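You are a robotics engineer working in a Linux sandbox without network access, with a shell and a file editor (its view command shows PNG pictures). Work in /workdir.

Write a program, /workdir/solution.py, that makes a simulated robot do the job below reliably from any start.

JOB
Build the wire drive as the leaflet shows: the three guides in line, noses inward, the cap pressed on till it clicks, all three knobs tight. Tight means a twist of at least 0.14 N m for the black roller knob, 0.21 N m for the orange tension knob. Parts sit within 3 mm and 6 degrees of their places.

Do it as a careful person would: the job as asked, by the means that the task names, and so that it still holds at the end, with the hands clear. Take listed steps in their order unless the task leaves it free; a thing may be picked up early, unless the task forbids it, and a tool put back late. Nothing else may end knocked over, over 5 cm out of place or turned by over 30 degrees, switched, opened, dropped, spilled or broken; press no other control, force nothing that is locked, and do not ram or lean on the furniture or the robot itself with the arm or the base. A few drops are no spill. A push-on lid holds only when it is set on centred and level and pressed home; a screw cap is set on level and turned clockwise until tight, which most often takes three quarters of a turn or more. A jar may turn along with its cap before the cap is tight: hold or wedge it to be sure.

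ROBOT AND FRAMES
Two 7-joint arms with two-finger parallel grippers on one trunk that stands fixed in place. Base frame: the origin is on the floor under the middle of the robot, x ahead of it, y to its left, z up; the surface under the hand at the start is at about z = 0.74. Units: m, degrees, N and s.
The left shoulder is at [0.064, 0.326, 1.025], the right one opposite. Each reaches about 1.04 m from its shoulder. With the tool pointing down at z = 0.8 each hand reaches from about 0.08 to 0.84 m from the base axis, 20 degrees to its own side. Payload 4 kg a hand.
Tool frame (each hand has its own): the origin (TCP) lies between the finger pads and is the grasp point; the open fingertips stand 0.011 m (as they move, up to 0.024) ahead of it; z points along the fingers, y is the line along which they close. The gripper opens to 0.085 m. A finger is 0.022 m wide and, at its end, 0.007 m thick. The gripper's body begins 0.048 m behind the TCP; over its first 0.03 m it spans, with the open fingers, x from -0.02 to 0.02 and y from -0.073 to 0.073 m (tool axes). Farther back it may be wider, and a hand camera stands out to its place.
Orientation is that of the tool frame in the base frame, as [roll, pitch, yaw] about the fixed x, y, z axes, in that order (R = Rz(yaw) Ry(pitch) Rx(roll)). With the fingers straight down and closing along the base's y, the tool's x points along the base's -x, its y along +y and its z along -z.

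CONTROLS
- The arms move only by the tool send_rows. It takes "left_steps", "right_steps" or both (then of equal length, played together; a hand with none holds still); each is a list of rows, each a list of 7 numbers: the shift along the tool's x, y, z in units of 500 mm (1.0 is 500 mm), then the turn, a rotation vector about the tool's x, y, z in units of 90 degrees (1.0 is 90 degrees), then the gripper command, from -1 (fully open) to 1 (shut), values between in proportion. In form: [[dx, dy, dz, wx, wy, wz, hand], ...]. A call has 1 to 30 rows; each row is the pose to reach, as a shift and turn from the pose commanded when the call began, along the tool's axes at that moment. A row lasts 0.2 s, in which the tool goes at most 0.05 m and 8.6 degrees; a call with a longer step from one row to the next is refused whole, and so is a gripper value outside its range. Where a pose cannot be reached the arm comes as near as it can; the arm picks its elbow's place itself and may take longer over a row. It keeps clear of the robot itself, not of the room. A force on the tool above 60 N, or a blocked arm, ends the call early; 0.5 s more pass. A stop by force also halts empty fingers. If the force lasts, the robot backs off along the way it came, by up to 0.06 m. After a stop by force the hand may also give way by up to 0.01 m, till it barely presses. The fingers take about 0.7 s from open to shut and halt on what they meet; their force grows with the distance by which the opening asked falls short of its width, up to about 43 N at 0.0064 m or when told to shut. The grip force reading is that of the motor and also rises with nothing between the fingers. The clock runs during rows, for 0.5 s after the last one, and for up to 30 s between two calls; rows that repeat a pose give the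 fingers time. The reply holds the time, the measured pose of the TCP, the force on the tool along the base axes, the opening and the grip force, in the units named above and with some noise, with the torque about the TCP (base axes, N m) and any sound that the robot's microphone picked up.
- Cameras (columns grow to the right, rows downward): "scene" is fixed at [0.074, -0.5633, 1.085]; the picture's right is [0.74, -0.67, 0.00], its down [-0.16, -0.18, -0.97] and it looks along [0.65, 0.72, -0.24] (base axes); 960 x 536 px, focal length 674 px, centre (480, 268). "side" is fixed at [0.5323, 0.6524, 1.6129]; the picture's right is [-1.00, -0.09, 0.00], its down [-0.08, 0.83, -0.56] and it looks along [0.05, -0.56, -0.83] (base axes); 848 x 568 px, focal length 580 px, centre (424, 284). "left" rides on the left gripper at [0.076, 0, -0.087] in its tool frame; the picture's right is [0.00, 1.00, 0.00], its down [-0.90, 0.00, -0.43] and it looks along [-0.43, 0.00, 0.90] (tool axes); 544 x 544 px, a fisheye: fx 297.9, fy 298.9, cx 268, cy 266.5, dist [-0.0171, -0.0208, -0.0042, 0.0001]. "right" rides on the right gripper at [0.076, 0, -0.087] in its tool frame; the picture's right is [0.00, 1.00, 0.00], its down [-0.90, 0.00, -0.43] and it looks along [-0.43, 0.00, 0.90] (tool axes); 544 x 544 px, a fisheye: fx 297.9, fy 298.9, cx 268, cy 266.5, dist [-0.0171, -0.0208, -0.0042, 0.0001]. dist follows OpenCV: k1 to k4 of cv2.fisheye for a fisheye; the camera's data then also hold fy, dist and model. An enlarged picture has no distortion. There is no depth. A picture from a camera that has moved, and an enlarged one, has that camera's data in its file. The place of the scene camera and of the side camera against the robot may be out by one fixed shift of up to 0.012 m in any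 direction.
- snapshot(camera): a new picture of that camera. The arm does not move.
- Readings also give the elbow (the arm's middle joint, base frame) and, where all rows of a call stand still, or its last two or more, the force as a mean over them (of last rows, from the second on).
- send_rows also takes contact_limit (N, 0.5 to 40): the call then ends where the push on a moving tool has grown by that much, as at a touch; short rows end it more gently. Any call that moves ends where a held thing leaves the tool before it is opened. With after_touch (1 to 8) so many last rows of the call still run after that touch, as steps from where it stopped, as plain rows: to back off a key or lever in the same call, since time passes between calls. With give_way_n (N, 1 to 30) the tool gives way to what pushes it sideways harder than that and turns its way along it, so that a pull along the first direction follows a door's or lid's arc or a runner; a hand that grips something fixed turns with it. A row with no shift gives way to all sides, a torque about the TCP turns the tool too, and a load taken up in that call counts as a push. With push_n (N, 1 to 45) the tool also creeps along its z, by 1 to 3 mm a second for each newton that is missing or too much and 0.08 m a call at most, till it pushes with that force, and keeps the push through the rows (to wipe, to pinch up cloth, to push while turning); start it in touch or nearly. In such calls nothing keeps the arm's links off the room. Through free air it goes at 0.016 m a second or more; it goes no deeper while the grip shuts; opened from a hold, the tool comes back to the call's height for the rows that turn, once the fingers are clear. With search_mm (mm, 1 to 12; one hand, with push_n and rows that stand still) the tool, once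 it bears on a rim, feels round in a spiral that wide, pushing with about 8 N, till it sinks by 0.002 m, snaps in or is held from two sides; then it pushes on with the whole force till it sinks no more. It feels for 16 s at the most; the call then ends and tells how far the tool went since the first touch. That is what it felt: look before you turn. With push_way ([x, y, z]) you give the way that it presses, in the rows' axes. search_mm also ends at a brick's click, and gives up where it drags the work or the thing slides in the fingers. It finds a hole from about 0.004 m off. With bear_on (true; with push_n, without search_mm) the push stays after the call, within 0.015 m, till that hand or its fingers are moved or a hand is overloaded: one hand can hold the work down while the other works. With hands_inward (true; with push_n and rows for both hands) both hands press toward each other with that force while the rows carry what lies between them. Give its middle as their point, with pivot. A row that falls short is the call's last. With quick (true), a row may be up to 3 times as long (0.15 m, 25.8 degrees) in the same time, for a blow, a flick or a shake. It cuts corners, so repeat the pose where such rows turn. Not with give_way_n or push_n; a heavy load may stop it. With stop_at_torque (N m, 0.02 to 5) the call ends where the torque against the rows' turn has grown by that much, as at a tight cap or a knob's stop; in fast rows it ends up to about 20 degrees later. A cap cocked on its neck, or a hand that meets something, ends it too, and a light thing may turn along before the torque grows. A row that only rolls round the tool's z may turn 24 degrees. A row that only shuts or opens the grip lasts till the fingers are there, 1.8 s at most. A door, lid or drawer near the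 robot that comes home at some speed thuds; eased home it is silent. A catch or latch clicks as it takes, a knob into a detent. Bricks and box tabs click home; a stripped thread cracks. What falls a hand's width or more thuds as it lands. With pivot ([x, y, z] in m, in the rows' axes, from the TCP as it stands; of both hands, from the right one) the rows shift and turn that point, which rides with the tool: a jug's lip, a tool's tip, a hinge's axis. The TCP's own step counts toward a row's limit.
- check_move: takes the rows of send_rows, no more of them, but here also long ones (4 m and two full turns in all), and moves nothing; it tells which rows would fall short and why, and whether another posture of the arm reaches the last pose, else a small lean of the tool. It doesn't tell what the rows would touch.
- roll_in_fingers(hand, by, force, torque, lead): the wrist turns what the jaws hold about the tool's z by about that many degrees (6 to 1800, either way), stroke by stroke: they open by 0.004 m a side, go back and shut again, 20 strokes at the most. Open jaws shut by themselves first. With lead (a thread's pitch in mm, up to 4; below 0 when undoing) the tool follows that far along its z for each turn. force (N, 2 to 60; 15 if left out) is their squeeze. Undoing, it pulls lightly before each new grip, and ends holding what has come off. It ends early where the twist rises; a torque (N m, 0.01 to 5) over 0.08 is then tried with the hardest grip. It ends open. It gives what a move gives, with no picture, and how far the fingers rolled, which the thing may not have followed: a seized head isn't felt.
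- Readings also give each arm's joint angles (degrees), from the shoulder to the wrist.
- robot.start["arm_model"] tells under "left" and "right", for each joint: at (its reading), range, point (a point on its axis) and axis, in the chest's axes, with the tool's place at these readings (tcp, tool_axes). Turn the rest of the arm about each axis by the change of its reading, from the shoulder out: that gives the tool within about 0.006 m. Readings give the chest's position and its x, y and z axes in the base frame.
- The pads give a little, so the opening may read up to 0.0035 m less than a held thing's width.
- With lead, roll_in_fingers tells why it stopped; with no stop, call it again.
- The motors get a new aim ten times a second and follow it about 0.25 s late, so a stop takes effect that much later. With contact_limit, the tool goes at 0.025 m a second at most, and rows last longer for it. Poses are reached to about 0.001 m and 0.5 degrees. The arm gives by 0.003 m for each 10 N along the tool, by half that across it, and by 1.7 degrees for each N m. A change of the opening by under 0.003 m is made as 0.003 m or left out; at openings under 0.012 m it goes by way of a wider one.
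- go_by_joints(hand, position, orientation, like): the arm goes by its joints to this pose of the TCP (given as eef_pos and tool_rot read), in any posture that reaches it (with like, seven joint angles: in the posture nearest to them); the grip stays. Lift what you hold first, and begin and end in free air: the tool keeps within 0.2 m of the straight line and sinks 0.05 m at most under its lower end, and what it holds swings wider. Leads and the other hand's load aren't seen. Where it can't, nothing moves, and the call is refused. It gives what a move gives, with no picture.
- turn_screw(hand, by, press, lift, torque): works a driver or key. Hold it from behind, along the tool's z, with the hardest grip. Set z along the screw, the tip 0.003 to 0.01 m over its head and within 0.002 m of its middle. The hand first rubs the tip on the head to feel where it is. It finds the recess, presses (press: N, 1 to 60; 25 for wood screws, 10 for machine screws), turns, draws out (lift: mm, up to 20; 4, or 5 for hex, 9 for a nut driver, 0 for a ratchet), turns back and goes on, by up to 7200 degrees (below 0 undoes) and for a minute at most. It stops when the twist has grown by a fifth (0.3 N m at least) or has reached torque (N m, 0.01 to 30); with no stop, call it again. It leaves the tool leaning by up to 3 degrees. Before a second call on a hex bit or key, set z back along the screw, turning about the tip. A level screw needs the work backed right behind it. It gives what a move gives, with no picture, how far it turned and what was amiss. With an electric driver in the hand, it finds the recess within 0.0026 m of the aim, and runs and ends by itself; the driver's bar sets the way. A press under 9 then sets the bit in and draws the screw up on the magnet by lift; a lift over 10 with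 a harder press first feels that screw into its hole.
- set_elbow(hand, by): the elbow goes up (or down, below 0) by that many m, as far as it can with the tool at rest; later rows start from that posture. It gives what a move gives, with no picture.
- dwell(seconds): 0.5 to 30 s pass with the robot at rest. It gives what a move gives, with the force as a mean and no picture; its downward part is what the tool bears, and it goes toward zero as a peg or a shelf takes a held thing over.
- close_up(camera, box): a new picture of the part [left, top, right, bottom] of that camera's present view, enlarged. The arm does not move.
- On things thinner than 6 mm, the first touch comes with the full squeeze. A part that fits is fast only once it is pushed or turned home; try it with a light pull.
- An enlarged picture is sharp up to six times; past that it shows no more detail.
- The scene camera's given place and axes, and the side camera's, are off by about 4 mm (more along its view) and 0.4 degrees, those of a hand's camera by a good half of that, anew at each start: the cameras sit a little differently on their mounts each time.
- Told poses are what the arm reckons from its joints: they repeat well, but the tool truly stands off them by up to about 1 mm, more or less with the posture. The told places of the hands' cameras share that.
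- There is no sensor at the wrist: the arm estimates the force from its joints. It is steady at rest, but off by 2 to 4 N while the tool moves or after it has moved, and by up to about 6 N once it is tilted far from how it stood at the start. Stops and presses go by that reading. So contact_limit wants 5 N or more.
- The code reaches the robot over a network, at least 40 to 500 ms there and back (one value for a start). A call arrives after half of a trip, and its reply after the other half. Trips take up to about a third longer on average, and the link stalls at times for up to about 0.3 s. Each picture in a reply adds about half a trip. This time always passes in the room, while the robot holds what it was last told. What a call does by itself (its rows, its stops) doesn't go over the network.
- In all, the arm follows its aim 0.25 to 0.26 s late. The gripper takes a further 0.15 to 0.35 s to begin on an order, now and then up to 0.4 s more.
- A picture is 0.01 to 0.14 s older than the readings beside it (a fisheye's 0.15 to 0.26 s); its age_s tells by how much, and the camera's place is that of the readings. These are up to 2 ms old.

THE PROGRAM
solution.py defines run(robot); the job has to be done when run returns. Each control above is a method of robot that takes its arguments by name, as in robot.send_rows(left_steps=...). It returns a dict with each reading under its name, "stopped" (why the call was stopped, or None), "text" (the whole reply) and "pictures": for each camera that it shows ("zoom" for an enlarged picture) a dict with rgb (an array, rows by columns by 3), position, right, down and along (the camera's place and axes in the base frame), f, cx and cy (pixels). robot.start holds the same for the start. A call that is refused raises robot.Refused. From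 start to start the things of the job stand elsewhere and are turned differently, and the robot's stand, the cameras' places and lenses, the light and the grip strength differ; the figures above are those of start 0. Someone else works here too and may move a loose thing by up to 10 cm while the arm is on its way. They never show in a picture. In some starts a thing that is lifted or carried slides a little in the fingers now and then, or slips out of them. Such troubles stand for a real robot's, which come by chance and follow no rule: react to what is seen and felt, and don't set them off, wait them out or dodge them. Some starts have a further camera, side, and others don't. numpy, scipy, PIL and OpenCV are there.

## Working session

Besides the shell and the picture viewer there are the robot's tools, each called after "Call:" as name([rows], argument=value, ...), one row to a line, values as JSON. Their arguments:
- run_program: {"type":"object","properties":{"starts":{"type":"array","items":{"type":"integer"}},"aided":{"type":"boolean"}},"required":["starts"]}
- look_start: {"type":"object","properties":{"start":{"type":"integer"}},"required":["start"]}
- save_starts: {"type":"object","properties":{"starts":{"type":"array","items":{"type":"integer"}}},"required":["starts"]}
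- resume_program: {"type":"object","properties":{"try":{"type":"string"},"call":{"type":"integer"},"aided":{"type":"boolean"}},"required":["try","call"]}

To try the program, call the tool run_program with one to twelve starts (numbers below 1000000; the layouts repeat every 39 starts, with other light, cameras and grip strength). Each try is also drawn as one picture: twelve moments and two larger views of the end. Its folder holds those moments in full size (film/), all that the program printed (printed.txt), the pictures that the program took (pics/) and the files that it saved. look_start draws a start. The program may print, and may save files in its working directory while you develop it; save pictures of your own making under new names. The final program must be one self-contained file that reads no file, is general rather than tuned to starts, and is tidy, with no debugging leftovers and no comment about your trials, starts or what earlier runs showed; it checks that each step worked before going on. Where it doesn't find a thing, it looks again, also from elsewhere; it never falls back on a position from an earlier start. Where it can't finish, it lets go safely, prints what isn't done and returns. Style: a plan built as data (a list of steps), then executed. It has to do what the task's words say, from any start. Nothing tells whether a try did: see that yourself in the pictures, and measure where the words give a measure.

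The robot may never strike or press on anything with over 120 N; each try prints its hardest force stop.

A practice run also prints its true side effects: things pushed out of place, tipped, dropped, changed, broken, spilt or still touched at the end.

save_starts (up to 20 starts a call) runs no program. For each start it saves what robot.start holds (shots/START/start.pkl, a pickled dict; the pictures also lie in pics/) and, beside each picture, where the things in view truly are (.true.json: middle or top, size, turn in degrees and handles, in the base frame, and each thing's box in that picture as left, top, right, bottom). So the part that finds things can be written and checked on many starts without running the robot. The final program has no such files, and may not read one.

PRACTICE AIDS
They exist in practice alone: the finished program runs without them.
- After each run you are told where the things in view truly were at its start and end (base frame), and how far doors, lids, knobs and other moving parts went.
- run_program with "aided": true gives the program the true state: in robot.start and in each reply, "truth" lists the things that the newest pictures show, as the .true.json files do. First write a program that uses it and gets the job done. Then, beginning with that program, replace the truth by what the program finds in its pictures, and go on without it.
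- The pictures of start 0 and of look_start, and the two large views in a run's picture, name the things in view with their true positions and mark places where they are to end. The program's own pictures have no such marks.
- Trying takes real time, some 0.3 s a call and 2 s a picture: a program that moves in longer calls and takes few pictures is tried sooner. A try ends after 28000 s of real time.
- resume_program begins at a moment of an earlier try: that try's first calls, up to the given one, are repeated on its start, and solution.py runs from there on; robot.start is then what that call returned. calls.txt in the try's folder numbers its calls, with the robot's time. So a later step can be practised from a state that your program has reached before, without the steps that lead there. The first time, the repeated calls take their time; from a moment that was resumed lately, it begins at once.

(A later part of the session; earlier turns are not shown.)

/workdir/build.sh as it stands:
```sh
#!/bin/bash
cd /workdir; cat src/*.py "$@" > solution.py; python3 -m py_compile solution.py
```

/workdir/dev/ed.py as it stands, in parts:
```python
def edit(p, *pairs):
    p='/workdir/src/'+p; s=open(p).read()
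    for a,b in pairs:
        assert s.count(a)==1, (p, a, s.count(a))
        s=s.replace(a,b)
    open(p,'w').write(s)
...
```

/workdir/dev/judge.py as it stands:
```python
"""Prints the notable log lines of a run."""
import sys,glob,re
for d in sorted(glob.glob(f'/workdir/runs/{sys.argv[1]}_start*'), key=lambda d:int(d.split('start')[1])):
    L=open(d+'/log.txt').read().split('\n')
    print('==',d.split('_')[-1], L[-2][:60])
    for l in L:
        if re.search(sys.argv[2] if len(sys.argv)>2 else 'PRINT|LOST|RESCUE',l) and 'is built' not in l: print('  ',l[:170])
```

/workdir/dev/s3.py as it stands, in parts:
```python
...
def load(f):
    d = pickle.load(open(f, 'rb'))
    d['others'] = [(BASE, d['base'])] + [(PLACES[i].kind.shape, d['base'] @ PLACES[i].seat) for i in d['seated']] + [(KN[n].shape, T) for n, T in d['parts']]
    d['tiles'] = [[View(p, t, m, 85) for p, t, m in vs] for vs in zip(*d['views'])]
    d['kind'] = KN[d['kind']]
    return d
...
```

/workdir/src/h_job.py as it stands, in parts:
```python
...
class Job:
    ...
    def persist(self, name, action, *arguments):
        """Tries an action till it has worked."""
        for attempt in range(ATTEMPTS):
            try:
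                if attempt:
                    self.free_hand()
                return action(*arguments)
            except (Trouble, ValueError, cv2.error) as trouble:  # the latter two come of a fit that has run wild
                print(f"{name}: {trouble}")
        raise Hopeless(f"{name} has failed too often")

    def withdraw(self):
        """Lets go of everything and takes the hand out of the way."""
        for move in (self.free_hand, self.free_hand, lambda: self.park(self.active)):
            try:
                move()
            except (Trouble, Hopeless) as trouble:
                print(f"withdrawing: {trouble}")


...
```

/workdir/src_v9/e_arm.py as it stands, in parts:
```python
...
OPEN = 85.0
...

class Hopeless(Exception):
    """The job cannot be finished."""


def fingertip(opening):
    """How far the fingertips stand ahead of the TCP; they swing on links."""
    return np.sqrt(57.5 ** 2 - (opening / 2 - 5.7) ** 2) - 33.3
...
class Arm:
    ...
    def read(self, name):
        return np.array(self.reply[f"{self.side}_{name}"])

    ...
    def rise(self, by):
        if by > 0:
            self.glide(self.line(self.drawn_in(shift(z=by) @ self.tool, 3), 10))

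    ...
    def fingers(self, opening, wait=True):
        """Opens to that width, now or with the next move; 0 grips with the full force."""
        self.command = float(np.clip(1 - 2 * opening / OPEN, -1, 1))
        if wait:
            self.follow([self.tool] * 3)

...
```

Call:
run_program(starts=[313,331,314,316,317,319,320,322,323,325], aided=true)

```text
start 313: the program ran to its end; ended at 1373 s after 659 calls; force stops 0; side effects: none; picture: runs/034_start313/film.png
truly, at the start (base frame, m): wire drive base middle [0.59, 0.067, 0.798], turned -9.0 degrees; brass pinion middle [0.434, -0.009, 0.745], turned -13.0 degrees; white centre guide middle [0.51, 0.21, 0.755], turned -89.0 degrees; black drive gear middle [0.458, 0.211, 0.751], turned 54.0 degrees; grooved feed roller middle [0.659, 0.434, 0.746], turned 111.0 degrees; geared pressure roller middle [0.627, -0.061, 0.751], turned 49.0 degrees; black drive gear middle [0.8, 0.476, 0.751], turned -143.0 degrees; grooved feed roller middle [0.482, 0.408, 0.746], turned 145.0 degrees; geared pressure roller middle [0.648, -0.2, 0.751], turned -164.0 degrees; blue inlet guide middle [0.484, -0.089, 0.756], turned 118.0 degrees; brass outlet guide middle [0.533, -0.077, 0.756], turned 122.0 degrees; red pressure bridge middle [0.553, -0.183, 0.75], turned -126.0 degrees; yellow shaft cap middle [0.621, 0.569, 0.748], turned 2.0 degrees; black roller knob middle [0.607, 0.256, 0.751], turned -173.0 degrees; black roller knob middle [0.571, 0.184, 0.751], turned -81.0 degrees; orange tension knob middle [0.424, -0.115, 0.757], turned 6.0 degrees
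truly, at the end (base frame, m): wire drive base middle [0.59, 0.067, 0.798], turned -9.0 degrees; brass pinion middle [0.584, 0.03, 0.823], turned -35.0 degrees; white centre guide middle [0.59, 0.065, 0.833], turned 172.0 degrees; black drive gear middle [0.557, 0.05, 0.829], turned 45.0 degrees; grooved feed roller middle [0.557, 0.05, 0.834], turned 86.0 degrees; geared pressure roller middle [0.563, 0.089, 0.829], turned 54.0 degrees; black drive gear middle [0.616, 0.04, 0.829], turned 180.0 degrees; grooved feed roller middle [0.616, 0.04, 0.834], turned 65.0 degrees; geared pressure roller middle [0.622, 0.08, 0.829], turned 171.0 degrees; blue inlet guide middle [0.528, 0.075, 0.834], turned -9.0 degrees; brass outlet guide middle [0.651, 0.055, 0.834], turned 171.0 degrees; red pressure bridge middle [0.596, 0.101, 0.851], turned -9.0 degrees; yellow shaft cap middle [0.584, 0.029, 0.836], turned -46.0 degrees; black roller knob middle [0.557, 0.05, 0.852], turned -100.0 degrees; black roller knob middle [0.616, 0.04, 0.852], turned -97.0 degrees; orange tension knob middle [0.598, 0.116, 0.866], turned 45.0 degrees
[99] seat the brass pinion: it does not stand as it seemed to
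[659] The wire drive is built.
real 1015 cpu 113 MB 196

start 331: the program ran to its end; ended at 1669 s after 763 calls; force stops 0; side effects: none; picture: runs/034_start331/film.png
truly, at the start (base frame, m): wire drive base middle [0.624, 0.187, 0.798], turned -9.0 degrees; brass pinion middle [0.599, 0.341, 0.745], turned -89.0 degrees; white centre guide middle [0.785, 0.238, 0.755], turned 56.0 degrees; black drive gear middle [0.474, 0.268, 0.751], turned 121.0 degrees; grooved feed roller middle [0.715, 0.567, 0.746], turned -57.0 degrees; geared pressure roller middle [0.412, -0.111, 0.751], turned 96.0 degrees; black drive gear middle [0.539, 0.381, 0.751], turned -24.0 degrees; grooved feed roller middle [0.674, 0.36, 0.746], turned -116.0 degrees; geared pressure roller middle [0.607, 0.056, 0.751], turned -52.0 degrees; blue inlet guide middle [0.595, -0.296, 0.756], turned -124.0 degrees; brass outlet guide middle [0.729, -0.183, 0.756], turned -132.0 degrees; red pressure bridge middle [0.537, -0.066, 0.75], turned 56.0 degrees; yellow shaft cap middle [0.472, 0.068, 0.748], turned -173.0 degrees; black roller knob middle [0.509, 0.454, 0.751], turned -7.0 degrees; black roller knob middle [0.65, 0.542, 0.751], turned 83.0 degrees; orange tension knob middle [0.497, -0.366, 0.757], turned -119.0 degrees
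truly, at the end (base frame, m): wire drive base middle [0.624, 0.187, 0.798], turned -9.0 degrees; brass pinion middle [0.617, 0.15, 0.823], turned -74.0 degrees; white centre guide middle [0.623, 0.185, 0.833], turned -9.0 degrees; black drive gear middle [0.649, 0.161, 0.829], turned 117.0 degrees; grooved feed roller middle [0.59, 0.17, 0.834], turned -66.0 degrees; geared pressure roller middle [0.656, 0.2, 0.829], turned -169.0 degrees; black drive gear middle [0.59, 0.17, 0.829], turned -36.0 degrees; grooved feed roller middle [0.649, 0.161, 0.834], turned -175.0 degrees; geared pressure roller middle [0.596, 0.209, 0.829], turned -65.0 degrees; blue inlet guide middle [0.562, 0.195, 0.834], turned -9.0 degrees; brass outlet guide middle [0.685, 0.175, 0.834], turned 171.0 degrees; red pressure bridge middle [0.629, 0.221, 0.851], turned -9.0 degrees; yellow shaft cap middle [0.617, 0.149, 0.837], turned -151.0 degrees; black roller knob middle [0.65, 0.16, 0.852], turned 73.0 degrees; black roller knob middle [0.59, 0.17, 0.852], turned 128.0 degrees; orange tension knob middle [0.632, 0.236, 0.866], turned -67.0 degrees
[505] seat the brass outlet guide: the right hand was stopped in row 4 (right hand): the held thing left the tool; the commanded pose is now the measured one
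[537] seat the brass outlet guide: the right hand was stopped in row 11 (right hand): the held thing left the tool; the commanded pose is now the measured one
[763] The wire drive is built.
real 1188 cpu 219 MB 209

start 314: the program ran to its end; ended at 1748 s after 812 calls; force stops 0; side effects: none; picture: runs/034_start314/film.png
truly, at the start (base frame, m): wire drive base middle [0.594, 0.091, 0.798], turned 77.0 degrees; brass pinion middle [0.571, 0.241, 0.745], turned 169.0 degrees; white centre guide middle [0.416, 0.127, 0.755], turned 93.0 degrees; black drive gear middle [0.418, 0.493, 0.751], turned 57.0 degrees; grooved feed roller middle [0.454, 0.408, 0.746], turned -130.0 degrees; geared pressure roller middle [0.605, -0.259, 0.751], turned -75.0 degrees; black drive gear middle [0.545, 0.4, 0.751], turned 53.0 degrees; grooved feed roller middle [0.748, 0.181, 0.746], turned 101.0 degrees; geared pressure roller middle [0.608, -0.074, 0.751], turned 143.0 degrees; blue inlet guide middle [0.603, -0.187, 0.756], turned -68.0 degrees; brass outlet guide middle [0.808, -0.189, 0.756], turned -28.0 degrees; red pressure bridge middle [0.424, 0.047, 0.75], turned -20.0 degrees; yellow shaft cap middle [0.416, 0.266, 0.748], turned -135.0 degrees; black roller knob middle [0.5, 0.479, 0.751], turned 80.0 degrees; black roller knob middle [0.718, 0.53, 0.751], turned 170.0 degrees; orange tension knob middle [0.71, -0.106, 0.757], turned -153.0 degrees
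truly, at the end (base frame, m): wire drive base middle [0.594, 0.092, 0.798], turned 77.0 degrees; brass pinion middle [0.632, 0.083, 0.823], turned 166.0 degrees; white centre guide middle [0.596, 0.091, 0.833], turned 79.0 degrees; black drive gear middle [0.622, 0.115, 0.829], turned 16.0 degrees; grooved feed roller middle [0.622, 0.115, 0.834], turned 157.0 degrees; geared pressure roller middle [0.584, 0.125, 0.829], turned 18.0 degrees; black drive gear middle [0.609, 0.057, 0.829], turned -58.0 degrees; grooved feed roller middle [0.609, 0.057, 0.834], turned 127.0 degrees; geared pressure roller middle [0.57, 0.066, 0.829], turned -122.0 degrees; blue inlet guide middle [0.582, 0.03, 0.834], turned 76.0 degrees; brass outlet guide middle [0.611, 0.152, 0.834], turned -103.0 degrees; red pressure bridge middle [0.561, 0.1, 0.851], turned 76.0 degrees; yellow shaft cap middle [0.632, 0.083, 0.837], turned -159.0 degrees; black roller knob middle [0.609, 0.057, 0.852], turned -148.0 degrees; black roller knob middle [0.623, 0.116, 0.852], turned -104.0 degrees; orange tension knob middle [0.546, 0.103, 0.866], turned 58.0 degrees
[115] seat the brass pinion: the left hand was stopped in row 6 (left hand): the held thing left the tool; the commanded pose is now the measured one
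[812] The wire drive is built.
real 1190 cpu 176 MB 225

start 316: the program ran to its end; ended at 1381 s after 683 calls; force stops 0; side effects: none; picture: runs/034_start316/film.png
truly, at the start (base frame, m): wire drive base middle [0.648, -0.066, 0.798], turned -177.0 degrees; brass pinion middle [0.428, -0.045, 0.745], turned 59.0 degrees; white centre guide middle [0.418, 0.22, 0.755], turned -138.0 degrees; black drive gear middle [0.696, 0.218, 0.751], turned -144.0 degrees; grooved feed roller middle [0.518, 0.26, 0.746], turned -75.0 degrees; geared pressure roller middle [0.419, -0.314, 0.751], turned -141.0 degrees; black drive gear middle [0.549, 0.378, 0.751], turned 28.0 degrees; grooved feed roller middle [0.613, 0.166, 0.746], turned -85.0 degrees; geared pressure roller middle [0.505, -0.119, 0.751], turned 93.0 degrees; blue inlet guide middle [0.655, -0.284, 0.756], turned 28.0 degrees; brass outlet guide middle [0.53, -0.214, 0.756], turned 33.0 degrees; red pressure bridge middle [0.526, -0.356, 0.75], turned 64.0 degrees; yellow shaft cap middle [0.385, 0.367, 0.748], turned -152.0 degrees; black roller knob middle [0.447, 0.289, 0.751], turned -147.0 degrees; black roller knob middle [0.71, 0.353, 0.751], turned 101.0 degrees; orange tension knob middle [0.588, -0.203, 0.757], turned 92.0 degrees
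truly, at the end (base frame, m): wire drive base middle [0.648, -0.066, 0.798], turned -177.0 degrees; brass pinion middle [0.646, -0.027, 0.823], turned 67.0 degrees; white centre guide middle [0.647, -0.064, 0.833], turned -179.0 degrees; black drive gear middle [0.676, -0.042, 0.829], turned -114.0 degrees; grooved feed roller middle [0.616, -0.045, 0.834], turned -113.0 degrees; geared pressure roller middle [0.619, -0.085, 0.829], turned -150.0 degrees; black drive gear middle [0.616, -0.045, 0.829], turned 3.0 degrees; grooved feed roller middle [0.676, -0.043, 0.834], turned -102.0 degrees; geared pressure roller middle [0.678, -0.082, 0.829], turned 38.0 degrees; blue inlet guide middle [0.71, -0.061, 0.834], turned -177.0 degrees; brass outlet guide middle [0.585, -0.066, 0.834], turned 2.0 degrees; red pressure bridge middle [0.649, -0.1, 0.851], turned -178.0 degrees; yellow shaft cap middle [0.646, -0.027, 0.836], turned 174.0 degrees; black roller knob middle [0.677, -0.042, 0.852], turned 48.0 degrees; black roller knob middle [0.617, -0.045, 0.852], turned 92.0 degrees; orange tension knob middle [0.65, -0.115, 0.866], turned -127.0 degrees
[683] The wire drive is built.
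real 1011 cpu 96 MB 191

start 317: the program ran to its end; ended at 1393 s after 632 calls; force stops 0; side effects: none; picture: runs/034_start317/film.png
truly, at the start (base frame, m): wire drive base middle [0.598, 0.136, 0.798], turned 93.0 degrees; brass pinion middle [0.548, 0.453, 0.745], turned 173.0 degrees; white centre guide middle [0.597, 0.541, 0.755], turned 143.0 degrees; black drive gear middle [0.471, 0.151, 0.751], turned 126.0 degrees; grooved feed roller middle [0.433, 0.428, 0.746], turned 13.0 degrees; geared pressure roller middle [0.376, -0.165, 0.751], turned -171.0 degrees; black drive gear middle [0.502, 0.371, 0.751], turned -88.0 degrees; grooved feed roller middle [0.606, 0.34, 0.746], turned -175.0 degrees; geared pressure roller middle [0.544, -0.027, 0.751], turned 68.0 degrees; blue inlet guide middle [0.442, 0.043, 0.756], turned -17.0 degrees; brass outlet guide middle [0.4, 0.158, 0.756], turned 121.0 degrees; red pressure bridge middle [0.553, -0.14, 0.75], turned -6.0 degrees; yellow shaft cap middle [0.454, 0.301, 0.748], turned 120.0 degrees; black roller knob middle [0.723, 0.337, 0.751], turned 48.0 degrees; black roller knob middle [0.707, 0.173, 0.751], turned 138.0 degrees; orange tension knob middle [0.403, -0.063, 0.757], turned -163.0 degrees
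truly, at the end (base frame, m): wire drive base middle [0.598, 0.135, 0.798], turned 93.0 degrees; brass pinion middle [0.637, 0.138, 0.823], turned 157.0 degrees; white centre guide middle [0.6, 0.135, 0.833], turned 94.0 degrees; black drive gear middle [0.619, 0.167, 0.829], turned -177.0 degrees; grooved feed roller middle [0.618, 0.166, 0.834], turned -62.0 degrees; geared pressure roller middle [0.579, 0.164, 0.829], turned -149.0 degrees; black drive gear middle [0.622, 0.106, 0.829], turned -114.0 degrees; grooved feed roller middle [0.622, 0.106, 0.834], turned -162.0 degrees; geared pressure roller middle [0.582, 0.104, 0.829], turned 166.0 degrees; blue inlet guide middle [0.604, 0.073, 0.834], turned 93.0 degrees; brass outlet guide middle [0.598, 0.198, 0.834], turned -87.0 degrees; red pressure bridge middle [0.564, 0.134, 0.851], turned 93.0 degrees; yellow shaft cap middle [0.637, 0.138, 0.837], turned 104.0 degrees; black roller knob middle [0.622, 0.107, 0.852], turned -132.0 degrees; black roller knob middle [0.619, 0.167, 0.852], turned 8.0 degrees; orange tension knob middle [0.549, 0.133, 0.866], turned -178.0 degrees
[632] The wire drive is built.
real 1001 cpu 100 MB 196

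start 319: the program ran to its end; ended at 1752 s after 722 calls; force stops 0; side effects: none; picture: runs/034_start319/film.png
truly, at the start (base frame, m): wire drive base middle [0.453, -0.026, 0.798], turned -128.0 degrees; brass pinion middle [0.343, 0.426, 0.745], turned -109.0 degrees; white centre guide middle [0.374, 0.235, 0.755], turned 34.0 degrees; black drive gear middle [0.434, 0.151, 0.751], turned 98.0 degrees; grooved feed roller middle [0.657, 0.143, 0.746], turned 115.0 degrees; geared pressure roller middle [0.395, -0.402, 0.751], turned -78.0 degrees; black drive gear middle [0.419, 0.323, 0.751], turned -8.0 degrees; grooved feed roller middle [0.665, 0.033, 0.746], turned 84.0 degrees; geared pressure roller middle [0.651, -0.038, 0.751], turned -22.0 degrees; blue inlet guide middle [0.31, -0.248, 0.756], turned -178.0 degrees; brass outlet guide middle [0.424, -0.31, 0.756], turned -117.0 degrees; red pressure bridge middle [0.527, -0.375, 0.75], turned 146.0 degrees; yellow shaft cap middle [0.701, 0.24, 0.748], turned 160.0 degrees; black roller knob middle [0.536, 0.339, 0.751], turned 29.0 degrees; black roller knob middle [0.601, 0.33, 0.751], turned -158.0 degrees; orange tension knob middle [0.639, -0.245, 0.757], turned -110.0 degrees
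truly, at the end (base frame, m): wire drive base middle [0.453, -0.026, 0.798], turned -127.0 degrees; brass pinion middle [0.423, -0.002, 0.823], turned -179.0 degrees; white centre guide middle [0.451, -0.024, 0.833], turned 54.0 degrees; black drive gear middle [0.454, 0.012, 0.829], turned 89.0 degrees; grooved feed roller middle [0.417, -0.035, 0.834], turned 57.0 degrees; geared pressure roller middle [0.449, -0.06, 0.829], turned 35.0 degrees; black drive gear middle [0.417, -0.035, 0.829], turned -64.0 degrees; grooved feed roller middle [0.454, 0.012, 0.834], turned 66.0 degrees; geared pressure roller middle [0.485, -0.013, 0.829], turned 8.0 degrees; blue inlet guide middle [0.489, 0.026, 0.834], turned -127.0 degrees; brass outlet guide middle [0.413, -0.074, 0.834], turned 52.0 degrees; red pressure bridge middle [0.48, -0.047, 0.851], turned -128.0 degrees; yellow shaft cap middle [0.422, -0.002, 0.837], turned 133.0 degrees; black roller knob middle [0.417, -0.036, 0.852], turned 132.0 degrees; black roller knob middle [0.453, 0.012, 0.852], turned 142.0 degrees; orange tension knob middle [0.492, -0.056, 0.866], turned -38.0 degrees
[325] seat the black roller knob: the fingers did not close on it as they should
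[530] seat the blue inlet guide: it has slid in the fingers
[722] The wire drive is built.
real 1157 cpu 144 MB 190

start 320: the program ran to its end; ended at 1393 s after 662 calls; force stops 0; side effects: none; picture: runs/034_start320/film.png
truly, at the start (base frame, m): wire drive base middle [0.566, 0.041, 0.798], turned 158.0 degrees; brass pinion middle [0.483, 0.388, 0.745], turned -148.0 degrees; white centre guide middle [0.438, 0.293, 0.755], turned -1.0 degrees; black drive gear middle [0.734, 0.149, 0.751], turned -164.0 degrees; grooved feed roller middle [0.634, 0.469, 0.746], turned -117.0 degrees; geared pressure roller middle [0.509, -0.102, 0.751], turned -68.0 degrees; black drive gear middle [0.714, 0.366, 0.751], turned -52.0 degrees; grooved feed roller middle [0.648, 0.218, 0.746], turned 34.0 degrees; geared pressure roller middle [0.573, -0.205, 0.751], turned 86.0 degrees; blue inlet guide middle [0.514, -0.32, 0.756], turned -45.0 degrees; brass outlet guide middle [0.714, -0.203, 0.756], turned 83.0 degrees; red pressure bridge middle [0.726, 0.066, 0.75], turned -87.0 degrees; yellow shaft cap middle [0.819, 0.422, 0.748], turned 8.0 degrees; black roller knob middle [0.491, 0.439, 0.751], turned -96.0 degrees; black roller knob middle [0.841, 0.32, 0.751], turned -37.0 degrees; orange tension knob middle [0.717, -0.073, 0.757], turned 48.0 degrees
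truly, at the end (base frame, m): wire drive base middle [0.566, 0.04, 0.798], turned 158.0 degrees; brass pinion middle [0.58, 0.076, 0.823], turned -151.0 degrees; white centre guide middle [0.566, 0.043, 0.833], turned -21.0 degrees; black drive gear middle [0.547, 0.072, 0.829], turned -158.0 degrees; grooved feed roller middle [0.602, 0.05, 0.834], turned -130.0 degrees; geared pressure roller middle [0.587, 0.013, 0.829], turned -59.0 degrees; black drive gear middle [0.602, 0.05, 0.829], turned -86.0 degrees; grooved feed roller middle [0.547, 0.072, 0.834], turned -19.0 degrees; geared pressure roller middle [0.531, 0.036, 0.829], turned -148.0 degrees; blue inlet guide middle [0.624, 0.019, 0.834], turned 158.0 degrees; brass outlet guide middle [0.509, 0.066, 0.834], turned -22.0 degrees; red pressure bridge middle [0.553, 0.009, 0.851], turned 158.0 degrees; yellow shaft cap middle [0.58, 0.076, 0.836], turned -26.0 degrees; black roller knob middle [0.602, 0.05, 0.852], turned -68.0 degrees; black roller knob middle [0.546, 0.073, 0.852], turned 23.0 degrees; orange tension knob middle [0.547, -0.005, 0.866], turned 170.0 degrees
[662] The wire drive is built.
real 1007 cpu 92 MB 192

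start 322: the program ran to its end; ended at 1560 s after 653 calls; force stops 0; side effects: none; picture: runs/034_start322/film.png
truly, at the start (base frame, m): wire drive base middle [0.55, 0.089, 0.798], turned 171.0 degrees; brass pinion middle [0.766, 0.174, 0.745], turned -79.0 degrees; white centre guide middle [0.614, 0.472, 0.755], turned -31.0 degrees; black drive gear middle [0.529, 0.342, 0.751], turned -22.0 degrees; grooved feed roller middle [0.54, 0.478, 0.746], turned 158.0 degrees; geared pressure roller middle [0.728, -0.158, 0.751], turned -136.0 degrees; black drive gear middle [0.641, 0.397, 0.751], turned 90.0 degrees; grooved feed roller middle [0.488, 0.233, 0.746], turned -64.0 degrees; geared pressure roller middle [0.755, -0.311, 0.751], turned 92.0 degrees; blue inlet guide middle [0.528, -0.047, 0.756], turned 94.0 degrees; brass outlet guide middle [0.534, -0.119, 0.756], turned 134.0 degrees; red pressure bridge middle [0.558, -0.26, 0.75], turned 31.0 degrees; yellow shaft cap middle [0.609, 0.233, 0.748], turned -145.0 degrees; black roller knob middle [0.684, 0.476, 0.751], turned 128.0 degrees; black roller knob middle [0.726, 0.343, 0.751], turned -53.0 degrees; orange tension knob middle [0.601, -0.074, 0.757], turned -114.0 degrees
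truly, at the end (base frame, m): wire drive base middle [0.55, 0.089, 0.798], turned 171.0 degrees; brass pinion middle [0.556, 0.127, 0.823], turned -124.0 degrees; white centre guide middle [0.551, 0.091, 0.833], turned 170.0 degrees; black drive gear middle [0.584, 0.107, 0.829], turned -44.0 degrees; grooved feed roller middle [0.584, 0.106, 0.834], turned 140.0 degrees; geared pressure roller middle [0.518, 0.076, 0.829], turned 27.0 degrees; black drive gear middle [0.524, 0.115, 0.829], turned 55.0 degrees; grooved feed roller middle [0.524, 0.115, 0.834], turned -143.0 degrees; geared pressure roller middle [0.577, 0.067, 0.829], turned 99.0 degrees; blue inlet guide middle [0.613, 0.081, 0.834], turned 171.0 degrees; brass outlet guide middle [0.489, 0.1, 0.834], turned -9.0 degrees; red pressure bridge middle [0.545, 0.055, 0.851], turned 171.0 degrees; yellow shaft cap middle [0.556, 0.127, 0.837], turned -154.0 degrees; black roller knob middle [0.583, 0.106, 0.852], turned 171.0 degrees; black roller knob middle [0.524, 0.116, 0.852], turned 81.0 degrees; orange tension knob middle [0.543, 0.04, 0.866], turned -138.0 degrees
[653] The wire drive is built.
real 1038 cpu 99 MB 193

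start 323: the program ran to its end; ended at 1424 s after 641 calls; force stops 0; side effects: none; picture: runs/034_start323/film.png
truly, at the start (base frame, m): wire drive base middle [0.593, 0.047, 0.798], turned -81.0 degrees; brass pinion middle [0.443, 0.025, 0.745], turned -93.0 degrees; white centre guide middle [0.608, 0.5, 0.755], turned 133.0 degrees; black drive gear middle [0.471, -0.037, 0.751], turned -2.0 degrees; grooved feed roller middle [0.464, 0.279, 0.746], turned -4.0 degrees; geared pressure roller middle [0.743, -0.305, 0.751], turned 104.0 degrees; black drive gear middle [0.683, 0.519, 0.751], turned 137.0 degrees; grooved feed roller middle [0.527, 0.338, 0.746], turned -89.0 degrees; geared pressure roller middle [0.439, -0.125, 0.751], turned 78.0 degrees; blue inlet guide middle [0.636, -0.303, 0.756], turned 62.0 degrees; brass outlet guide middle [0.703, -0.064, 0.756], turned 86.0 degrees; red pressure bridge middle [0.64, -0.162, 0.75], turned -104.0 degrees; yellow shaft cap middle [0.575, 0.379, 0.748], turned -79.0 degrees; black roller knob middle [0.464, 0.206, 0.751], turned -28.0 degrees; black roller knob middle [0.699, 0.303, 0.751], turned 89.0 degrees; orange tension knob middle [0.457, -0.327, 0.757], turned -138.0 degrees
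truly, at the end (base frame, m): wire drive base middle [0.593, 0.047, 0.798], turned -81.0 degrees; brass pinion middle [0.555, 0.041, 0.823], turned -81.0 degrees; white centre guide middle [0.591, 0.046, 0.833], turned 98.0 degrees; black drive gear middle [0.575, 0.014, 0.829], turned 45.0 degrees; grooved feed roller middle [0.575, 0.014, 0.834], turned -66.0 degrees; geared pressure roller middle [0.615, 0.02, 0.829], turned 180.0 degrees; black drive gear middle [0.566, 0.073, 0.829], turned 89.0 degrees; grooved feed roller middle [0.567, 0.072, 0.834], turned 89.0 degrees; geared pressure roller middle [0.606, 0.079, 0.829], turned -180.0 degrees; blue inlet guide middle [0.581, 0.109, 0.834], turned -81.0 degrees; brass outlet guide middle [0.6, -0.016, 0.834], turned 99.0 degrees; red pressure bridge middle [0.627, 0.053, 0.851], turned -81.0 degrees; yellow shaft cap middle [0.555, 0.041, 0.837], turned -110.0 degrees; black roller knob middle [0.575, 0.014, 0.852], turned 101.0 degrees; black roller knob middle [0.566, 0.073, 0.852], turned -126.0 degrees; orange tension knob middle [0.642, 0.054, 0.866], turned -102.0 degrees
[641] The wire drive is built.
real 1044 cpu 117 MB 191

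start 325: the program ran to its end; ended at 1942 s after 942 calls; force stops 0; side effects: none; picture: runs/034_start325/film.png
truly, at the start (base frame, m): wire drive base middle [0.677, -0.164, 0.798], turned 85.0 degrees; brass pinion middle [0.664, 0.327, 0.745], turned 161.0 degrees; white centre guide middle [0.628, -0.031, 0.755], turned -140.0 degrees; black drive gear middle [0.633, 0.495, 0.751], turned 67.0 degrees; grooved feed roller middle [0.782, 0.189, 0.746], turned 139.0 degrees; geared pressure roller middle [0.788, -0.16, 0.751], turned 90.0 degrees; black drive gear middle [0.741, 0.42, 0.751], turned 110.0 degrees; grooved feed roller middle [0.713, 0.12, 0.746], turned 80.0 degrees; geared pressure roller middle [0.608, -0.388, 0.751], turned -114.0 degrees; blue inlet guide middle [0.71, 0.015, 0.756], turned -162.0 degrees; brass outlet guide middle [0.494, 0.159, 0.756], turned -28.0 degrees; red pressure bridge middle [0.509, 0.024, 0.75], turned 140.0 degrees; yellow shaft cap middle [0.679, 0.394, 0.748], turned -141.0 degrees; black roller knob middle [0.538, 0.108, 0.751], turned 25.0 degrees; black roller knob middle [0.731, 0.271, 0.751], turned 88.0 degrees; orange tension knob middle [0.518, -0.081, 0.757], turned 97.0 degrees
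truly, at the end (base frame, m): wire drive base middle [0.677, -0.164, 0.798], turned 85.0 degrees; brass pinion middle [0.716, -0.167, 0.823], turned 34.0 degrees; white centre guide middle [0.68, -0.164, 0.833], turned -93.0 degrees; black drive gear middle [0.702, -0.136, 0.829], turned -14.0 degrees; grooved feed roller middle [0.702, -0.136, 0.834], turned -101.0 degrees; geared pressure roller middle [0.662, -0.133, 0.829], turned 92.0 degrees; black drive gear middle [0.697, -0.196, 0.829], turned -32.0 degrees; grooved feed roller middle [0.697, -0.196, 0.834], turned 86.0 degrees; geared pressure roller middle [0.657, -0.192, 0.829], turned -50.0 degrees; blue inlet guide middle [0.674, -0.227, 0.834], turned 85.0 degrees; brass outlet guide middle [0.685, -0.102, 0.834], turned -95.0 degrees; red pressure bridge middle [0.643, -0.161, 0.851], turned 85.0 degrees; yellow shaft cap middle [0.715, -0.167, 0.837], turned -172.0 degrees; black roller knob middle [0.697, -0.196, 0.852], turned -141.0 degrees; black roller knob middle [0.702, -0.136, 0.852], turned -139.0 degrees; orange tension knob middle [0.627, -0.16, 0.866], turned -71.0 degrees
[671] seat the geared pressure roller: the right hand was stopped in row 6 (right hand): the held thing left the tool; the commanded pose is now the measured one
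[760] seat the blue inlet guide: it has slid in the fingers
[942] The wire drive is built.
real 1241 cpu 187 MB 193
```

Call:
save_starts(starts=[313])

```text
shots/313: start.pkl, pics/000_scene.true.json, pics/000_right.true.json, pics/000_left.true.json, pics/000_side.true.json
```

```bash
cd /workdir && cat > dev/r2.py <<'EOF'


# ---- resume in the middle of a build (development only)
_START, _DONE, _SIDE = 313, 2, 0
_init = Job.__init__
def _init2(self, robot):
    robot.start = pickle.load(open(f'/workdir/shots/{_START}/start.pkl', 'rb'))
    _init(self, robot)
    for arm in self.arms:
        arm.reply = robot.dwell(seconds=0.5)
        arm.fingers(OPEN)
        arm.rise(60)
    self.active = self.arms[_SIDE]
    self.seated = [place for action, place in PLAN[:_DONE] if action == 'seat']
    _JOB[0] = self
Job.__init__ = _init2
_survey = Job.survey
def _survey2(self):
    self.search = lambda *a: True
    _survey(self)
    del self.search
    self.doubts = [self.base[:3, 3]]
Job.survey = _survey2
_PLAN = PLAN
_run2 = run
def run(robot):
    global PLAN
    class P(list):
        def __iter__(s): return iter(_PLAN[_DONE:_DONE + 3])
    PLAN = P(_PLAN)
    _run2(robot)
EOF
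./build.sh dev/dbg.py dev/r2.py
```

```text
(no output)
```

Call:
resume_program(try="033_start313", call=157, aided=true)

```text
start 313: the program ran to its end; ended at 771 s after 310 calls; force stops 0; side effects: none; picture: runs/036_start313/film.png
truly, at the start (base frame, m): wire drive base middle [0.59, 0.067, 0.798], turned -9.0 degrees; brass pinion middle [0.434, -0.009, 0.745], turned -13.0 degrees; white centre guide middle [0.51, 0.21, 0.755], turned -89.0 degrees; black drive gear middle [0.458, 0.211, 0.751], turned 54.0 degrees; grooved feed roller middle [0.659, 0.434, 0.746], turned 111.0 degrees; geared pressure roller middle [0.627, -0.061, 0.751], turned 49.0 degrees; black drive gear middle [0.8, 0.476, 0.751], turned -143.0 degrees; grooved feed roller middle [0.482, 0.408, 0.746], turned 145.0 degrees; geared pressure roller middle [0.648, -0.2, 0.751], turned -164.0 degrees; blue inlet guide middle [0.484, -0.089, 0.756], turned 118.0 degrees; brass outlet guide middle [0.533, -0.077, 0.756], turned 122.0 degrees; red pressure bridge middle [0.553, -0.183, 0.75], turned -126.0 degrees; yellow shaft cap middle [0.621, 0.569, 0.748], turned 2.0 degrees; black roller knob middle [0.607, 0.256, 0.751], turned -173.0 degrees; black roller knob middle [0.571, 0.184, 0.751], turned -81.0 degrees; orange tension knob middle [0.424, -0.115, 0.757], turned 6.0 degrees
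truly, at the end (base frame, m): wire drive base middle [0.59, 0.067, 0.798], turned -9.0 degrees; brass pinion middle [0.583, 0.029, 0.823], turned 4.0 degrees; white centre guide middle [0.59, 0.065, 0.833], turned 170.0 degrees; black drive gear middle [0.556, 0.05, 0.829], turned 45.0 degrees; grooved feed roller middle [0.659, 0.434, 0.746], turned 111.0 degrees; geared pressure roller middle [0.627, -0.061, 0.751], turned 49.0 degrees; black drive gear middle [0.8, 0.476, 0.751], turned -143.0 degrees; grooved feed roller middle [0.482, 0.408, 0.746], turned 145.0 degrees; geared pressure roller middle [0.648, -0.2, 0.751], turned -164.0 degrees; blue inlet guide middle [0.484, -0.089, 0.756], turned 118.0 degrees; brass outlet guide middle [0.533, -0.077, 0.756], turned 122.0 degrees; red pressure bridge middle [0.553, -0.183, 0.75], turned -126.0 degrees; yellow shaft cap middle [0.584, 0.029, 0.836], turned -62.0 degrees; black roller knob middle [0.607, 0.256, 0.751], turned -173.0 degrees; black roller knob middle [0.571, 0.184, 0.751], turned -81.0 degrees; orange tension knob middle [0.424, -0.115, 0.757], turned 6.0 degrees
[310] The wire drive is built.
real 342 cpu 198 MB 232
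```

```bash
cd /workdir && grep -E "HUNT|RESCUE|SET DOWN|TAKE|EXAMINED|PRINT|grasped|heard [^N]" runs/036_start313/log.txt | cut -c1-230; python3 dev/judge.py 033 "PRINT|LOST|RESCUE|heard [^N]" | grep -v "snap\|click" | grep -v remap | head -80
```

```text
[99 416s] HUNT yellow shaft cap [array([589.59,  64.79, 817.79])]
[147 444s] EXAMINED yellow shaft cap 12 0.51 lean 87.15 [571.17  58.95 827.31] TRUE [(147, [571, 59, 827], 90)]
[152 477s] HUNTED yellow shaft cap 87.15 [571.17  58.95 827.31] TRUE [(152, [571, 59, 827], 90)]
[152 477s] RESCUE yellow shaft cap 8 30.56 left Grip(heading=0, width=16, low=-6, high=6, x=0.0, y=0.0, axial=True) -15 slants 15.26 15.0 [-20.38  50.38   0.    66.77 -15.03  69.53  50.3 ] [-48.06  67.99   0.    42.66 -13.72  76.6
[164 523s]   grasped 16.0 16
[165 526s] SET DOWN [ 440.19 -199.95  772.8 ]
[171 537s] HUNT yellow shaft cap [array([ 437.65, -191.69,  748.97])]
[197 585s] EXAMINED yellow shaft cap 1 0.61 lean 87.8 [ 438.99 -199.43  749.17] TRUE [(197, [439, -200, 749], 90)]
[197 585s] HUNTED yellow shaft cap 87.8 [ 438.99 -199.43  749.17] TRUE [(197, [439, -200, 749], 90)]
[197 585s] RESCUE yellow shaft cap 8 13.57 right Grip(heading=0, width=18, low=4, high=14, x=0.0, y=0.0, axial=False) -30 slants 57.8 30.0 [-16.47  61.45   0.    98.47  49.05  69.99 162.16] [16.78 55.85  0.   79.58  0.92 74.56 -1.
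[211 623s]   grasped 17.6 18
[212 626s] SET DOWN [ 455.21 -205.92  768.88]
[219 643s] HUNT yellow shaft cap [array([ 440.35, -210.04,  743.09])]
[238 670s] EXAMINED yellow shaft cap 1 0.81 lean 0.33 [ 441.59 -212.04  748.03] TRUE [(238, [442, -212, 748], 0)]
[238 670s] HUNTED yellow shaft cap 0.33 [ 441.59 -212.04  748.03] TRUE [(238, [442, -212, 748], 0)]
[238 670s] TAKE yellow shaft cap [ 441.55 -212.05] 0.54 left 0 Grip(heading=0, width=18, low=4, high=14, x=0.0, y=0.0, axial=False) rolls 55.18 50.64
[250 699s]   grasped 18.1 18
[275 726s]   call send_rows heard snap None {} [584.9  29.1 867.6] [ 25.3  49.4  -9.6  64.4   8.2  66.7 -55.7] [-8.8  3.  32. ]
[276 728s] TAKE black drive gear [457.83 208.8 ] 0.63 left 0 Grip(heading=0, width=22, low=12.5, high=21, x=0.0, y=0.0, axial=False) rolls 26.13 29.1
[288 742s]   grasped 21.2 22
[310 771s] PRINT The wire drive is built.
== start234 [754 1514s] PRINT The wire drive is built.
== start286 [1054 2294s] PRINT The wire drive is built.
   [111 200s] PRINT seat the brass pinion: it does not stand as it seemed to
   [145 260s] LOST brass pinion [749.8 321.4 765.9] 6 base [ 679.56 -164.15]
   [145 260s] PRINT seat the brass pinion: the left hand was stopped in row 5 (left hand): the held thing left the tool; the commanded pose is now the measured one
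   [229 394s] LOST white centre guide [628.7 -27.8 778.4] 6 base [ 678.94 -164.64]
   [229 394s] PRINT seat the white centre guide: the right hand was stopped in row 5 (right hand): the held thing left the tool; the commanded pose is now the measured one
   [250 428s] RESCUE white centre guide 8 25.01 left Grip(heading=0, width=29.5, low=-6, high=6, x=0.0, y=0.0, axial=True) -165 slants 15.0 15.0 [-28.18  58.81   0.    65.06
   [289 537s] RESCUE white centre guide 8 18.18 left Grip(heading=15, width=14, low=20.5, high=29, x=0.0, y=0.0, axial=False) 45 slants 46.13 45.0 [-69.95  71.71   0.    52.
   [510 947s] LOST black drive gear [ 489.4 -220.4  776.9] 6 base [ 678.85 -164.14]
   [510 947s]   call send_rows heard thud stopped in row 6 (right hand): the held thing left the tool; the commanded pose is now the measured one {} [ 488.6 -220.2  915.3] [
   [510 947s] PRINT seat the black drive gear: the right hand was stopped in row 6 (right hand): the held thing left the tool; the commanded pose is now the measured one
   [871 1804s] PRINT seat the blue inlet guide: it has slid in the fingers
== start287 [649 1669s] PRINT The wire drive is built.
   [353 812s] PRINT seat the black roller knob: it does not stand as it seemed to
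== start312 [777 1722s] PRINT The wire drive is built.
   [302 489s] LOST grooved feed roller [490.8 -11.5 765. ] 6 base [663.73 -13.67]
   [302 489s] PRINT seat the grooved feed roller: the right hand was stopped in row 6 (right hand): the held thing left the tool; the commanded pose is now the measured one
== start313 [697 594s] PRINT Not done: seat the yellow shaft cap, press 
   [154 254s] LOST yellow shaft cap [620.7 569.1 905.6] 17 base [589.43  65.19]
   [154 254s] PRINT seat the yellow shaft cap: the left hand was stopped in row 17 (left hand): the held thing left the tool; the commanded pose is now the measured one
   [204 282s] PRINT seat the yellow shaft cap: OpenCV(4.12.0) /io/opencv/modules/imgproc/src/imgwarp.cpp:1713: error: (-215:Assertion failed) dst.cols < SHRT_MAX && dst.rows
   [251 310s] PRINT seat the yellow shaft cap: OpenCV(4.12.0) /io/opencv/modules/imgproc/src/imgwarp.cpp:1713: error: (-215:Assertion failed) dst.cols < SHRT_MAX && dst.rows
   [299 340s] PRINT seat the yellow shaft cap: OpenCV(4.12.0) /io/opencv/modules/imgproc/src/imgwarp.cpp:1713: error: (-215:Assertion failed) dst.cols < SHRT_MAX && dst.rows
   [348 371s] PRINT seat the yellow shaft cap: OpenCV(4.12.0) /io/opencv/modules/imgproc/src/imgwarp.cpp:1713: error: (-215:Assertion failed) dst.cols < SHRT_MAX && dst.rows
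   [396 401s] PRINT seat the yellow shaft cap: OpenCV(4.12.0) /io/opencv/modules/imgproc/src/imgwarp.cpp:1713: error: (-215:Assertion failed) dst.cols < SHRT_MAX && dst.rows
   [445 431s] PRINT seat the yellow shaft cap: OpenCV(4.12.0) /io/opencv/modules/imgproc/src/imgwarp.cpp:1713: error: (-215:Assertion failed) dst.cols < SHRT_MAX && dst.rows
   [495 462s] PRINT seat the yellow shaft cap: OpenCV(4.12.0) /io/opencv/modules/imgproc/src/imgwarp.cpp:1713: error: (-215:Assertion failed) dst.cols < SHRT_MAX && dst.rows
   [544 492s] PRINT seat the yellow shaft cap: OpenCV(4.12.0) /io/opencv/modules/imgproc/src/imgwarp.cpp:1713: error: (-215:Assertion failed) dst.cols < SHRT_MAX && dst.rows
   [592 522s] PRINT seat the yellow shaft cap: OpenCV(4.12.0) /io/opencv/modules/imgproc/src/imgwarp.cpp:1713: error: (-215:Assertion failed) dst.cols < SHRT_MAX && dst.rows
   [642 553s] PRINT seat the yellow shaft cap: OpenCV(4.12.0) /io/opencv/modules/imgproc/src/imgwarp.cpp:1713: error: (-215:Assertion failed) dst.cols < SHRT_MAX && dst.rows
   [690 582s] PRINT seat the yellow shaft cap: OpenCV(4.12.0) /io/opencv/modules/imgproc/src/imgwarp.cpp:1713: error: (-215:Assertion failed) dst.cols < SHRT_MAX && dst.rows
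   [690 582s] PRINT Stopped: seat the yellow shaft cap has failed too often.
   [697 594s] PRINT Not done: seat the yellow shaft cap, press the yellow shaft cap, seat the black drive gear, seat the black drive gear, seat the grooved feed roller, seat
== start315 [677 1496s] PRINT The wire drive is built.
== start318 [683 1484s] PRINT The wire drive is built.
   [104 198s] PRINT seat the brass pinion: the fingers did not close on it as they should
   [176 313s] PRINT seat the white centre guide: it is not in line
== start321 [715 1700s] PRINT The wire drive is built.
   [156 290s] PRINT seat the yellow shaft cap: it does not stand as it seemed to
   [514 1209s] LOST geared pressure roller [ 477.1 -338.9  776. ] 6 base [ 625.67 -111.88]
   [514 1209s] PRINT seat the geared pressure roller: the right hand was stopped in row 6 (right hand): the held thing left the tool; the commanded pose is now the measured 
== start324 [672 1647s] PRINT The wire drive is built.
   [385 839s] PRINT seat the black roller knob: it does not stand as it seemed to
== start326 [697 1462s] PRINT The wire drive is built.
   [534 1036s] PRINT seat the brass outlet guide: it does not stand as it seemed to
== start328 [631 1388s] PRINT The wire drive is built.
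   [244 371s] PRINT seat the grooved feed roller: it does not stand as it seemed to
== start331 [1408 2695s] PRINT Not done: seat the brass outlet guide, se
   [223 343s] LOST black drive gear [537.7 380.8 776.6] 6 base [622.51 184.85]
   [223 343s] PRINT seat the black drive gear: the left hand was stopped in row 5 (left hand): the held thing left the tool; the commanded pose is now the measured one
   [587 1172s] LOST brass outlet guide [436.9   0.9 778. ] 6 base [624.23 183.66]
   [587 1172s] PRINT seat the brass outlet guide: the left hand was stopped in row 6 (left hand): the held thing left the tool; the commanded pose is now the measured one
   [588 1173s]   call send_rows heard thud None {} [436.7   1.2 923.6] [ 38.2  32.   -4.5  86.3   2.7  61.5 -32.7] [ 0.7  1.3 -1.8]
   [1024 1939s] RESCUE brass outlet guide 8 14.32 right Grip(heading=90, width=18, low=0, high=18, x=0.0, y=0.0, axial=False) -120 slants 44.55 60.0 [ 62.11  55.27   0.    7
   [1037 1997s] PRINT seat the brass outlet guide: the fingers did not close on it as they should
   [1402 2686s] PRINT Stopped: the brass outlet guide is not to be seen.
   [1408 2695s] PRINT Not done: seat the brass outlet guide, seat the red pressure bridge, seat the orange tension knob, screw the orange tension knob.
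```

```bash
cd /workdir && cat > /tmp/e.py <<'EOF'
exec(open('/workdir/dev/ed.py').read())
edit('e_arm.py', ('''class Hopeless(Exception):
    """The job cannot be finished."""
''', '''class Hopeless(Exception):
    """The job cannot be finished."""


MISHAPS = (Trouble, ValueError, cv2.error)  # the latter two come of a fit that has run wild
'''))
edit('h_job.py', ('''except (Trouble, ValueError, cv2.error) as trouble:  # the latter two come of a fit that has run wild''', '''except MISHAPS as trouble:'''),
('''except (Trouble, Hopeless) as trouble:''', '''except (Hopeless, *MISHAPS) as trouble:'''))
EOF
python3 /tmp/e.py; ./build.sh; awk 'length>120{print FILENAME": "FNR}' solution.py; wc solution.py; grep -n "open(\|pickle\|truth\|imwrite\|import " solution.py; python3 -m pyflakes solution.py 2>&1 | head; grep -n "#" solution.py | grep -v "# ----" | cut -c1-170; cp solution.py final_v1.py
```

```text
 1873 11581 90349 solution.py
6:from collections import namedtuple
7:from contextlib import contextmanager
8:from copy import copy, deepcopy
9:from dataclasses import dataclass, replace
10:from functools import cached_property, lru_cache
11:from itertools import product
13:import cv2
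14:import numpy as np
15:from scipy.optimize import least_squares
16:from scipy.spatial.transform import Rotation
python3.13: No module named pyflakes
239:PLATE = 78.0  # the top of the base's plate over the table
272:    heading: float  # of the line of closing, in the part's frame
274:    low: float  # the strip on which they bear reaches from this height
275:    high: float  # to this one
278:    axial: bool = False  # the line of closing is the part's axis instead, and the strip runs outward
293:    colour: tuple  # the log of red and of blue over green
296:    folds: int  # it looks the same after a turn of 360 / folds degrees (0: after any turn)
298:    grips: list  # the best first
299:    spare_grips: list  # further ones, for a part that has fallen
300:    reversible: bool = False  # it is the same upside down
333:UNDER_PLATE = Shape().solid(-95, 95, -65, 70, -PLATE, -3)  # from here nothing can be lifted straight up
377:NOZZLES = np.array([(x, 0, 16.3) for x in (-10, -9, -8, 8, 9, 10)])  # the centre guide's brass
379:PITCH = 1.0  # of the knobs' threads
385:    seat: np.ndarray  # in the base's frame
386:    entry: float  # how far over the seat the part meets its post or socket
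387:    rest: float = 0.0  # how far over the seat it stays till it is pressed or screwed home
388:    tight: float = 0.0  # the twist (N m) at which a knob is tight
389:    covers: "Place" = None  # a part that cannot be set right any more once this one is on
572:FLAT = (3, 3, 0.01, 0.01, 0.01, 3)  # how free a thing is that rests on a level surface
596:    if kind in (INLET_GUIDE, OUTLET_GUIDE):  # the block suits the picture either way round; only the nose tells
630:TILE = 27.0  # half the side of the cubes that are searched
705:    if kind is CENTRE_GUIDE:  # little else tells its ends apart
749:DOWN = np.diag([-1.0, 1.0, -1.0, 1.0])  # fingers down, the camera on the robot's side
751:HIGH = 1000.0  # the TCP while the table is looked over
762:MISHAPS = (Trouble, ValueError, cv2.error)  # the latter two come of a fit that has run wild
1003:LABEL = shift(-45, -56)  # the middle of the base's yellow label, which is 50 long
1103:Hold = namedtuple("Hold", "grip tilt tool")  # tool: the tool's pose in the part's frame
1167:HOVER = 60.0  # a carried part's foot over the plate
1168:PROUD = 4.5  # a part that stands higher than this over its rest has not gone on
1169:DETOUR = 6.0  # what it costs to put a part down and take it anew
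1182:Load = namedtuple("Load", "arm kind hold held")  # held: the tool's pose in the part's frame, as seen
1191:        self.doubts = []  # points near which a missing part may be
1192:        self.failures = []  # the routes that did not get the present part
1615:        for part in self.parts:  # a falling part may have shoved its neighbours
1728:        for _ in range(3 if slant(tool) > 2 else 1):  # as a leaning arm sets off, its friction may pass for a twist
```

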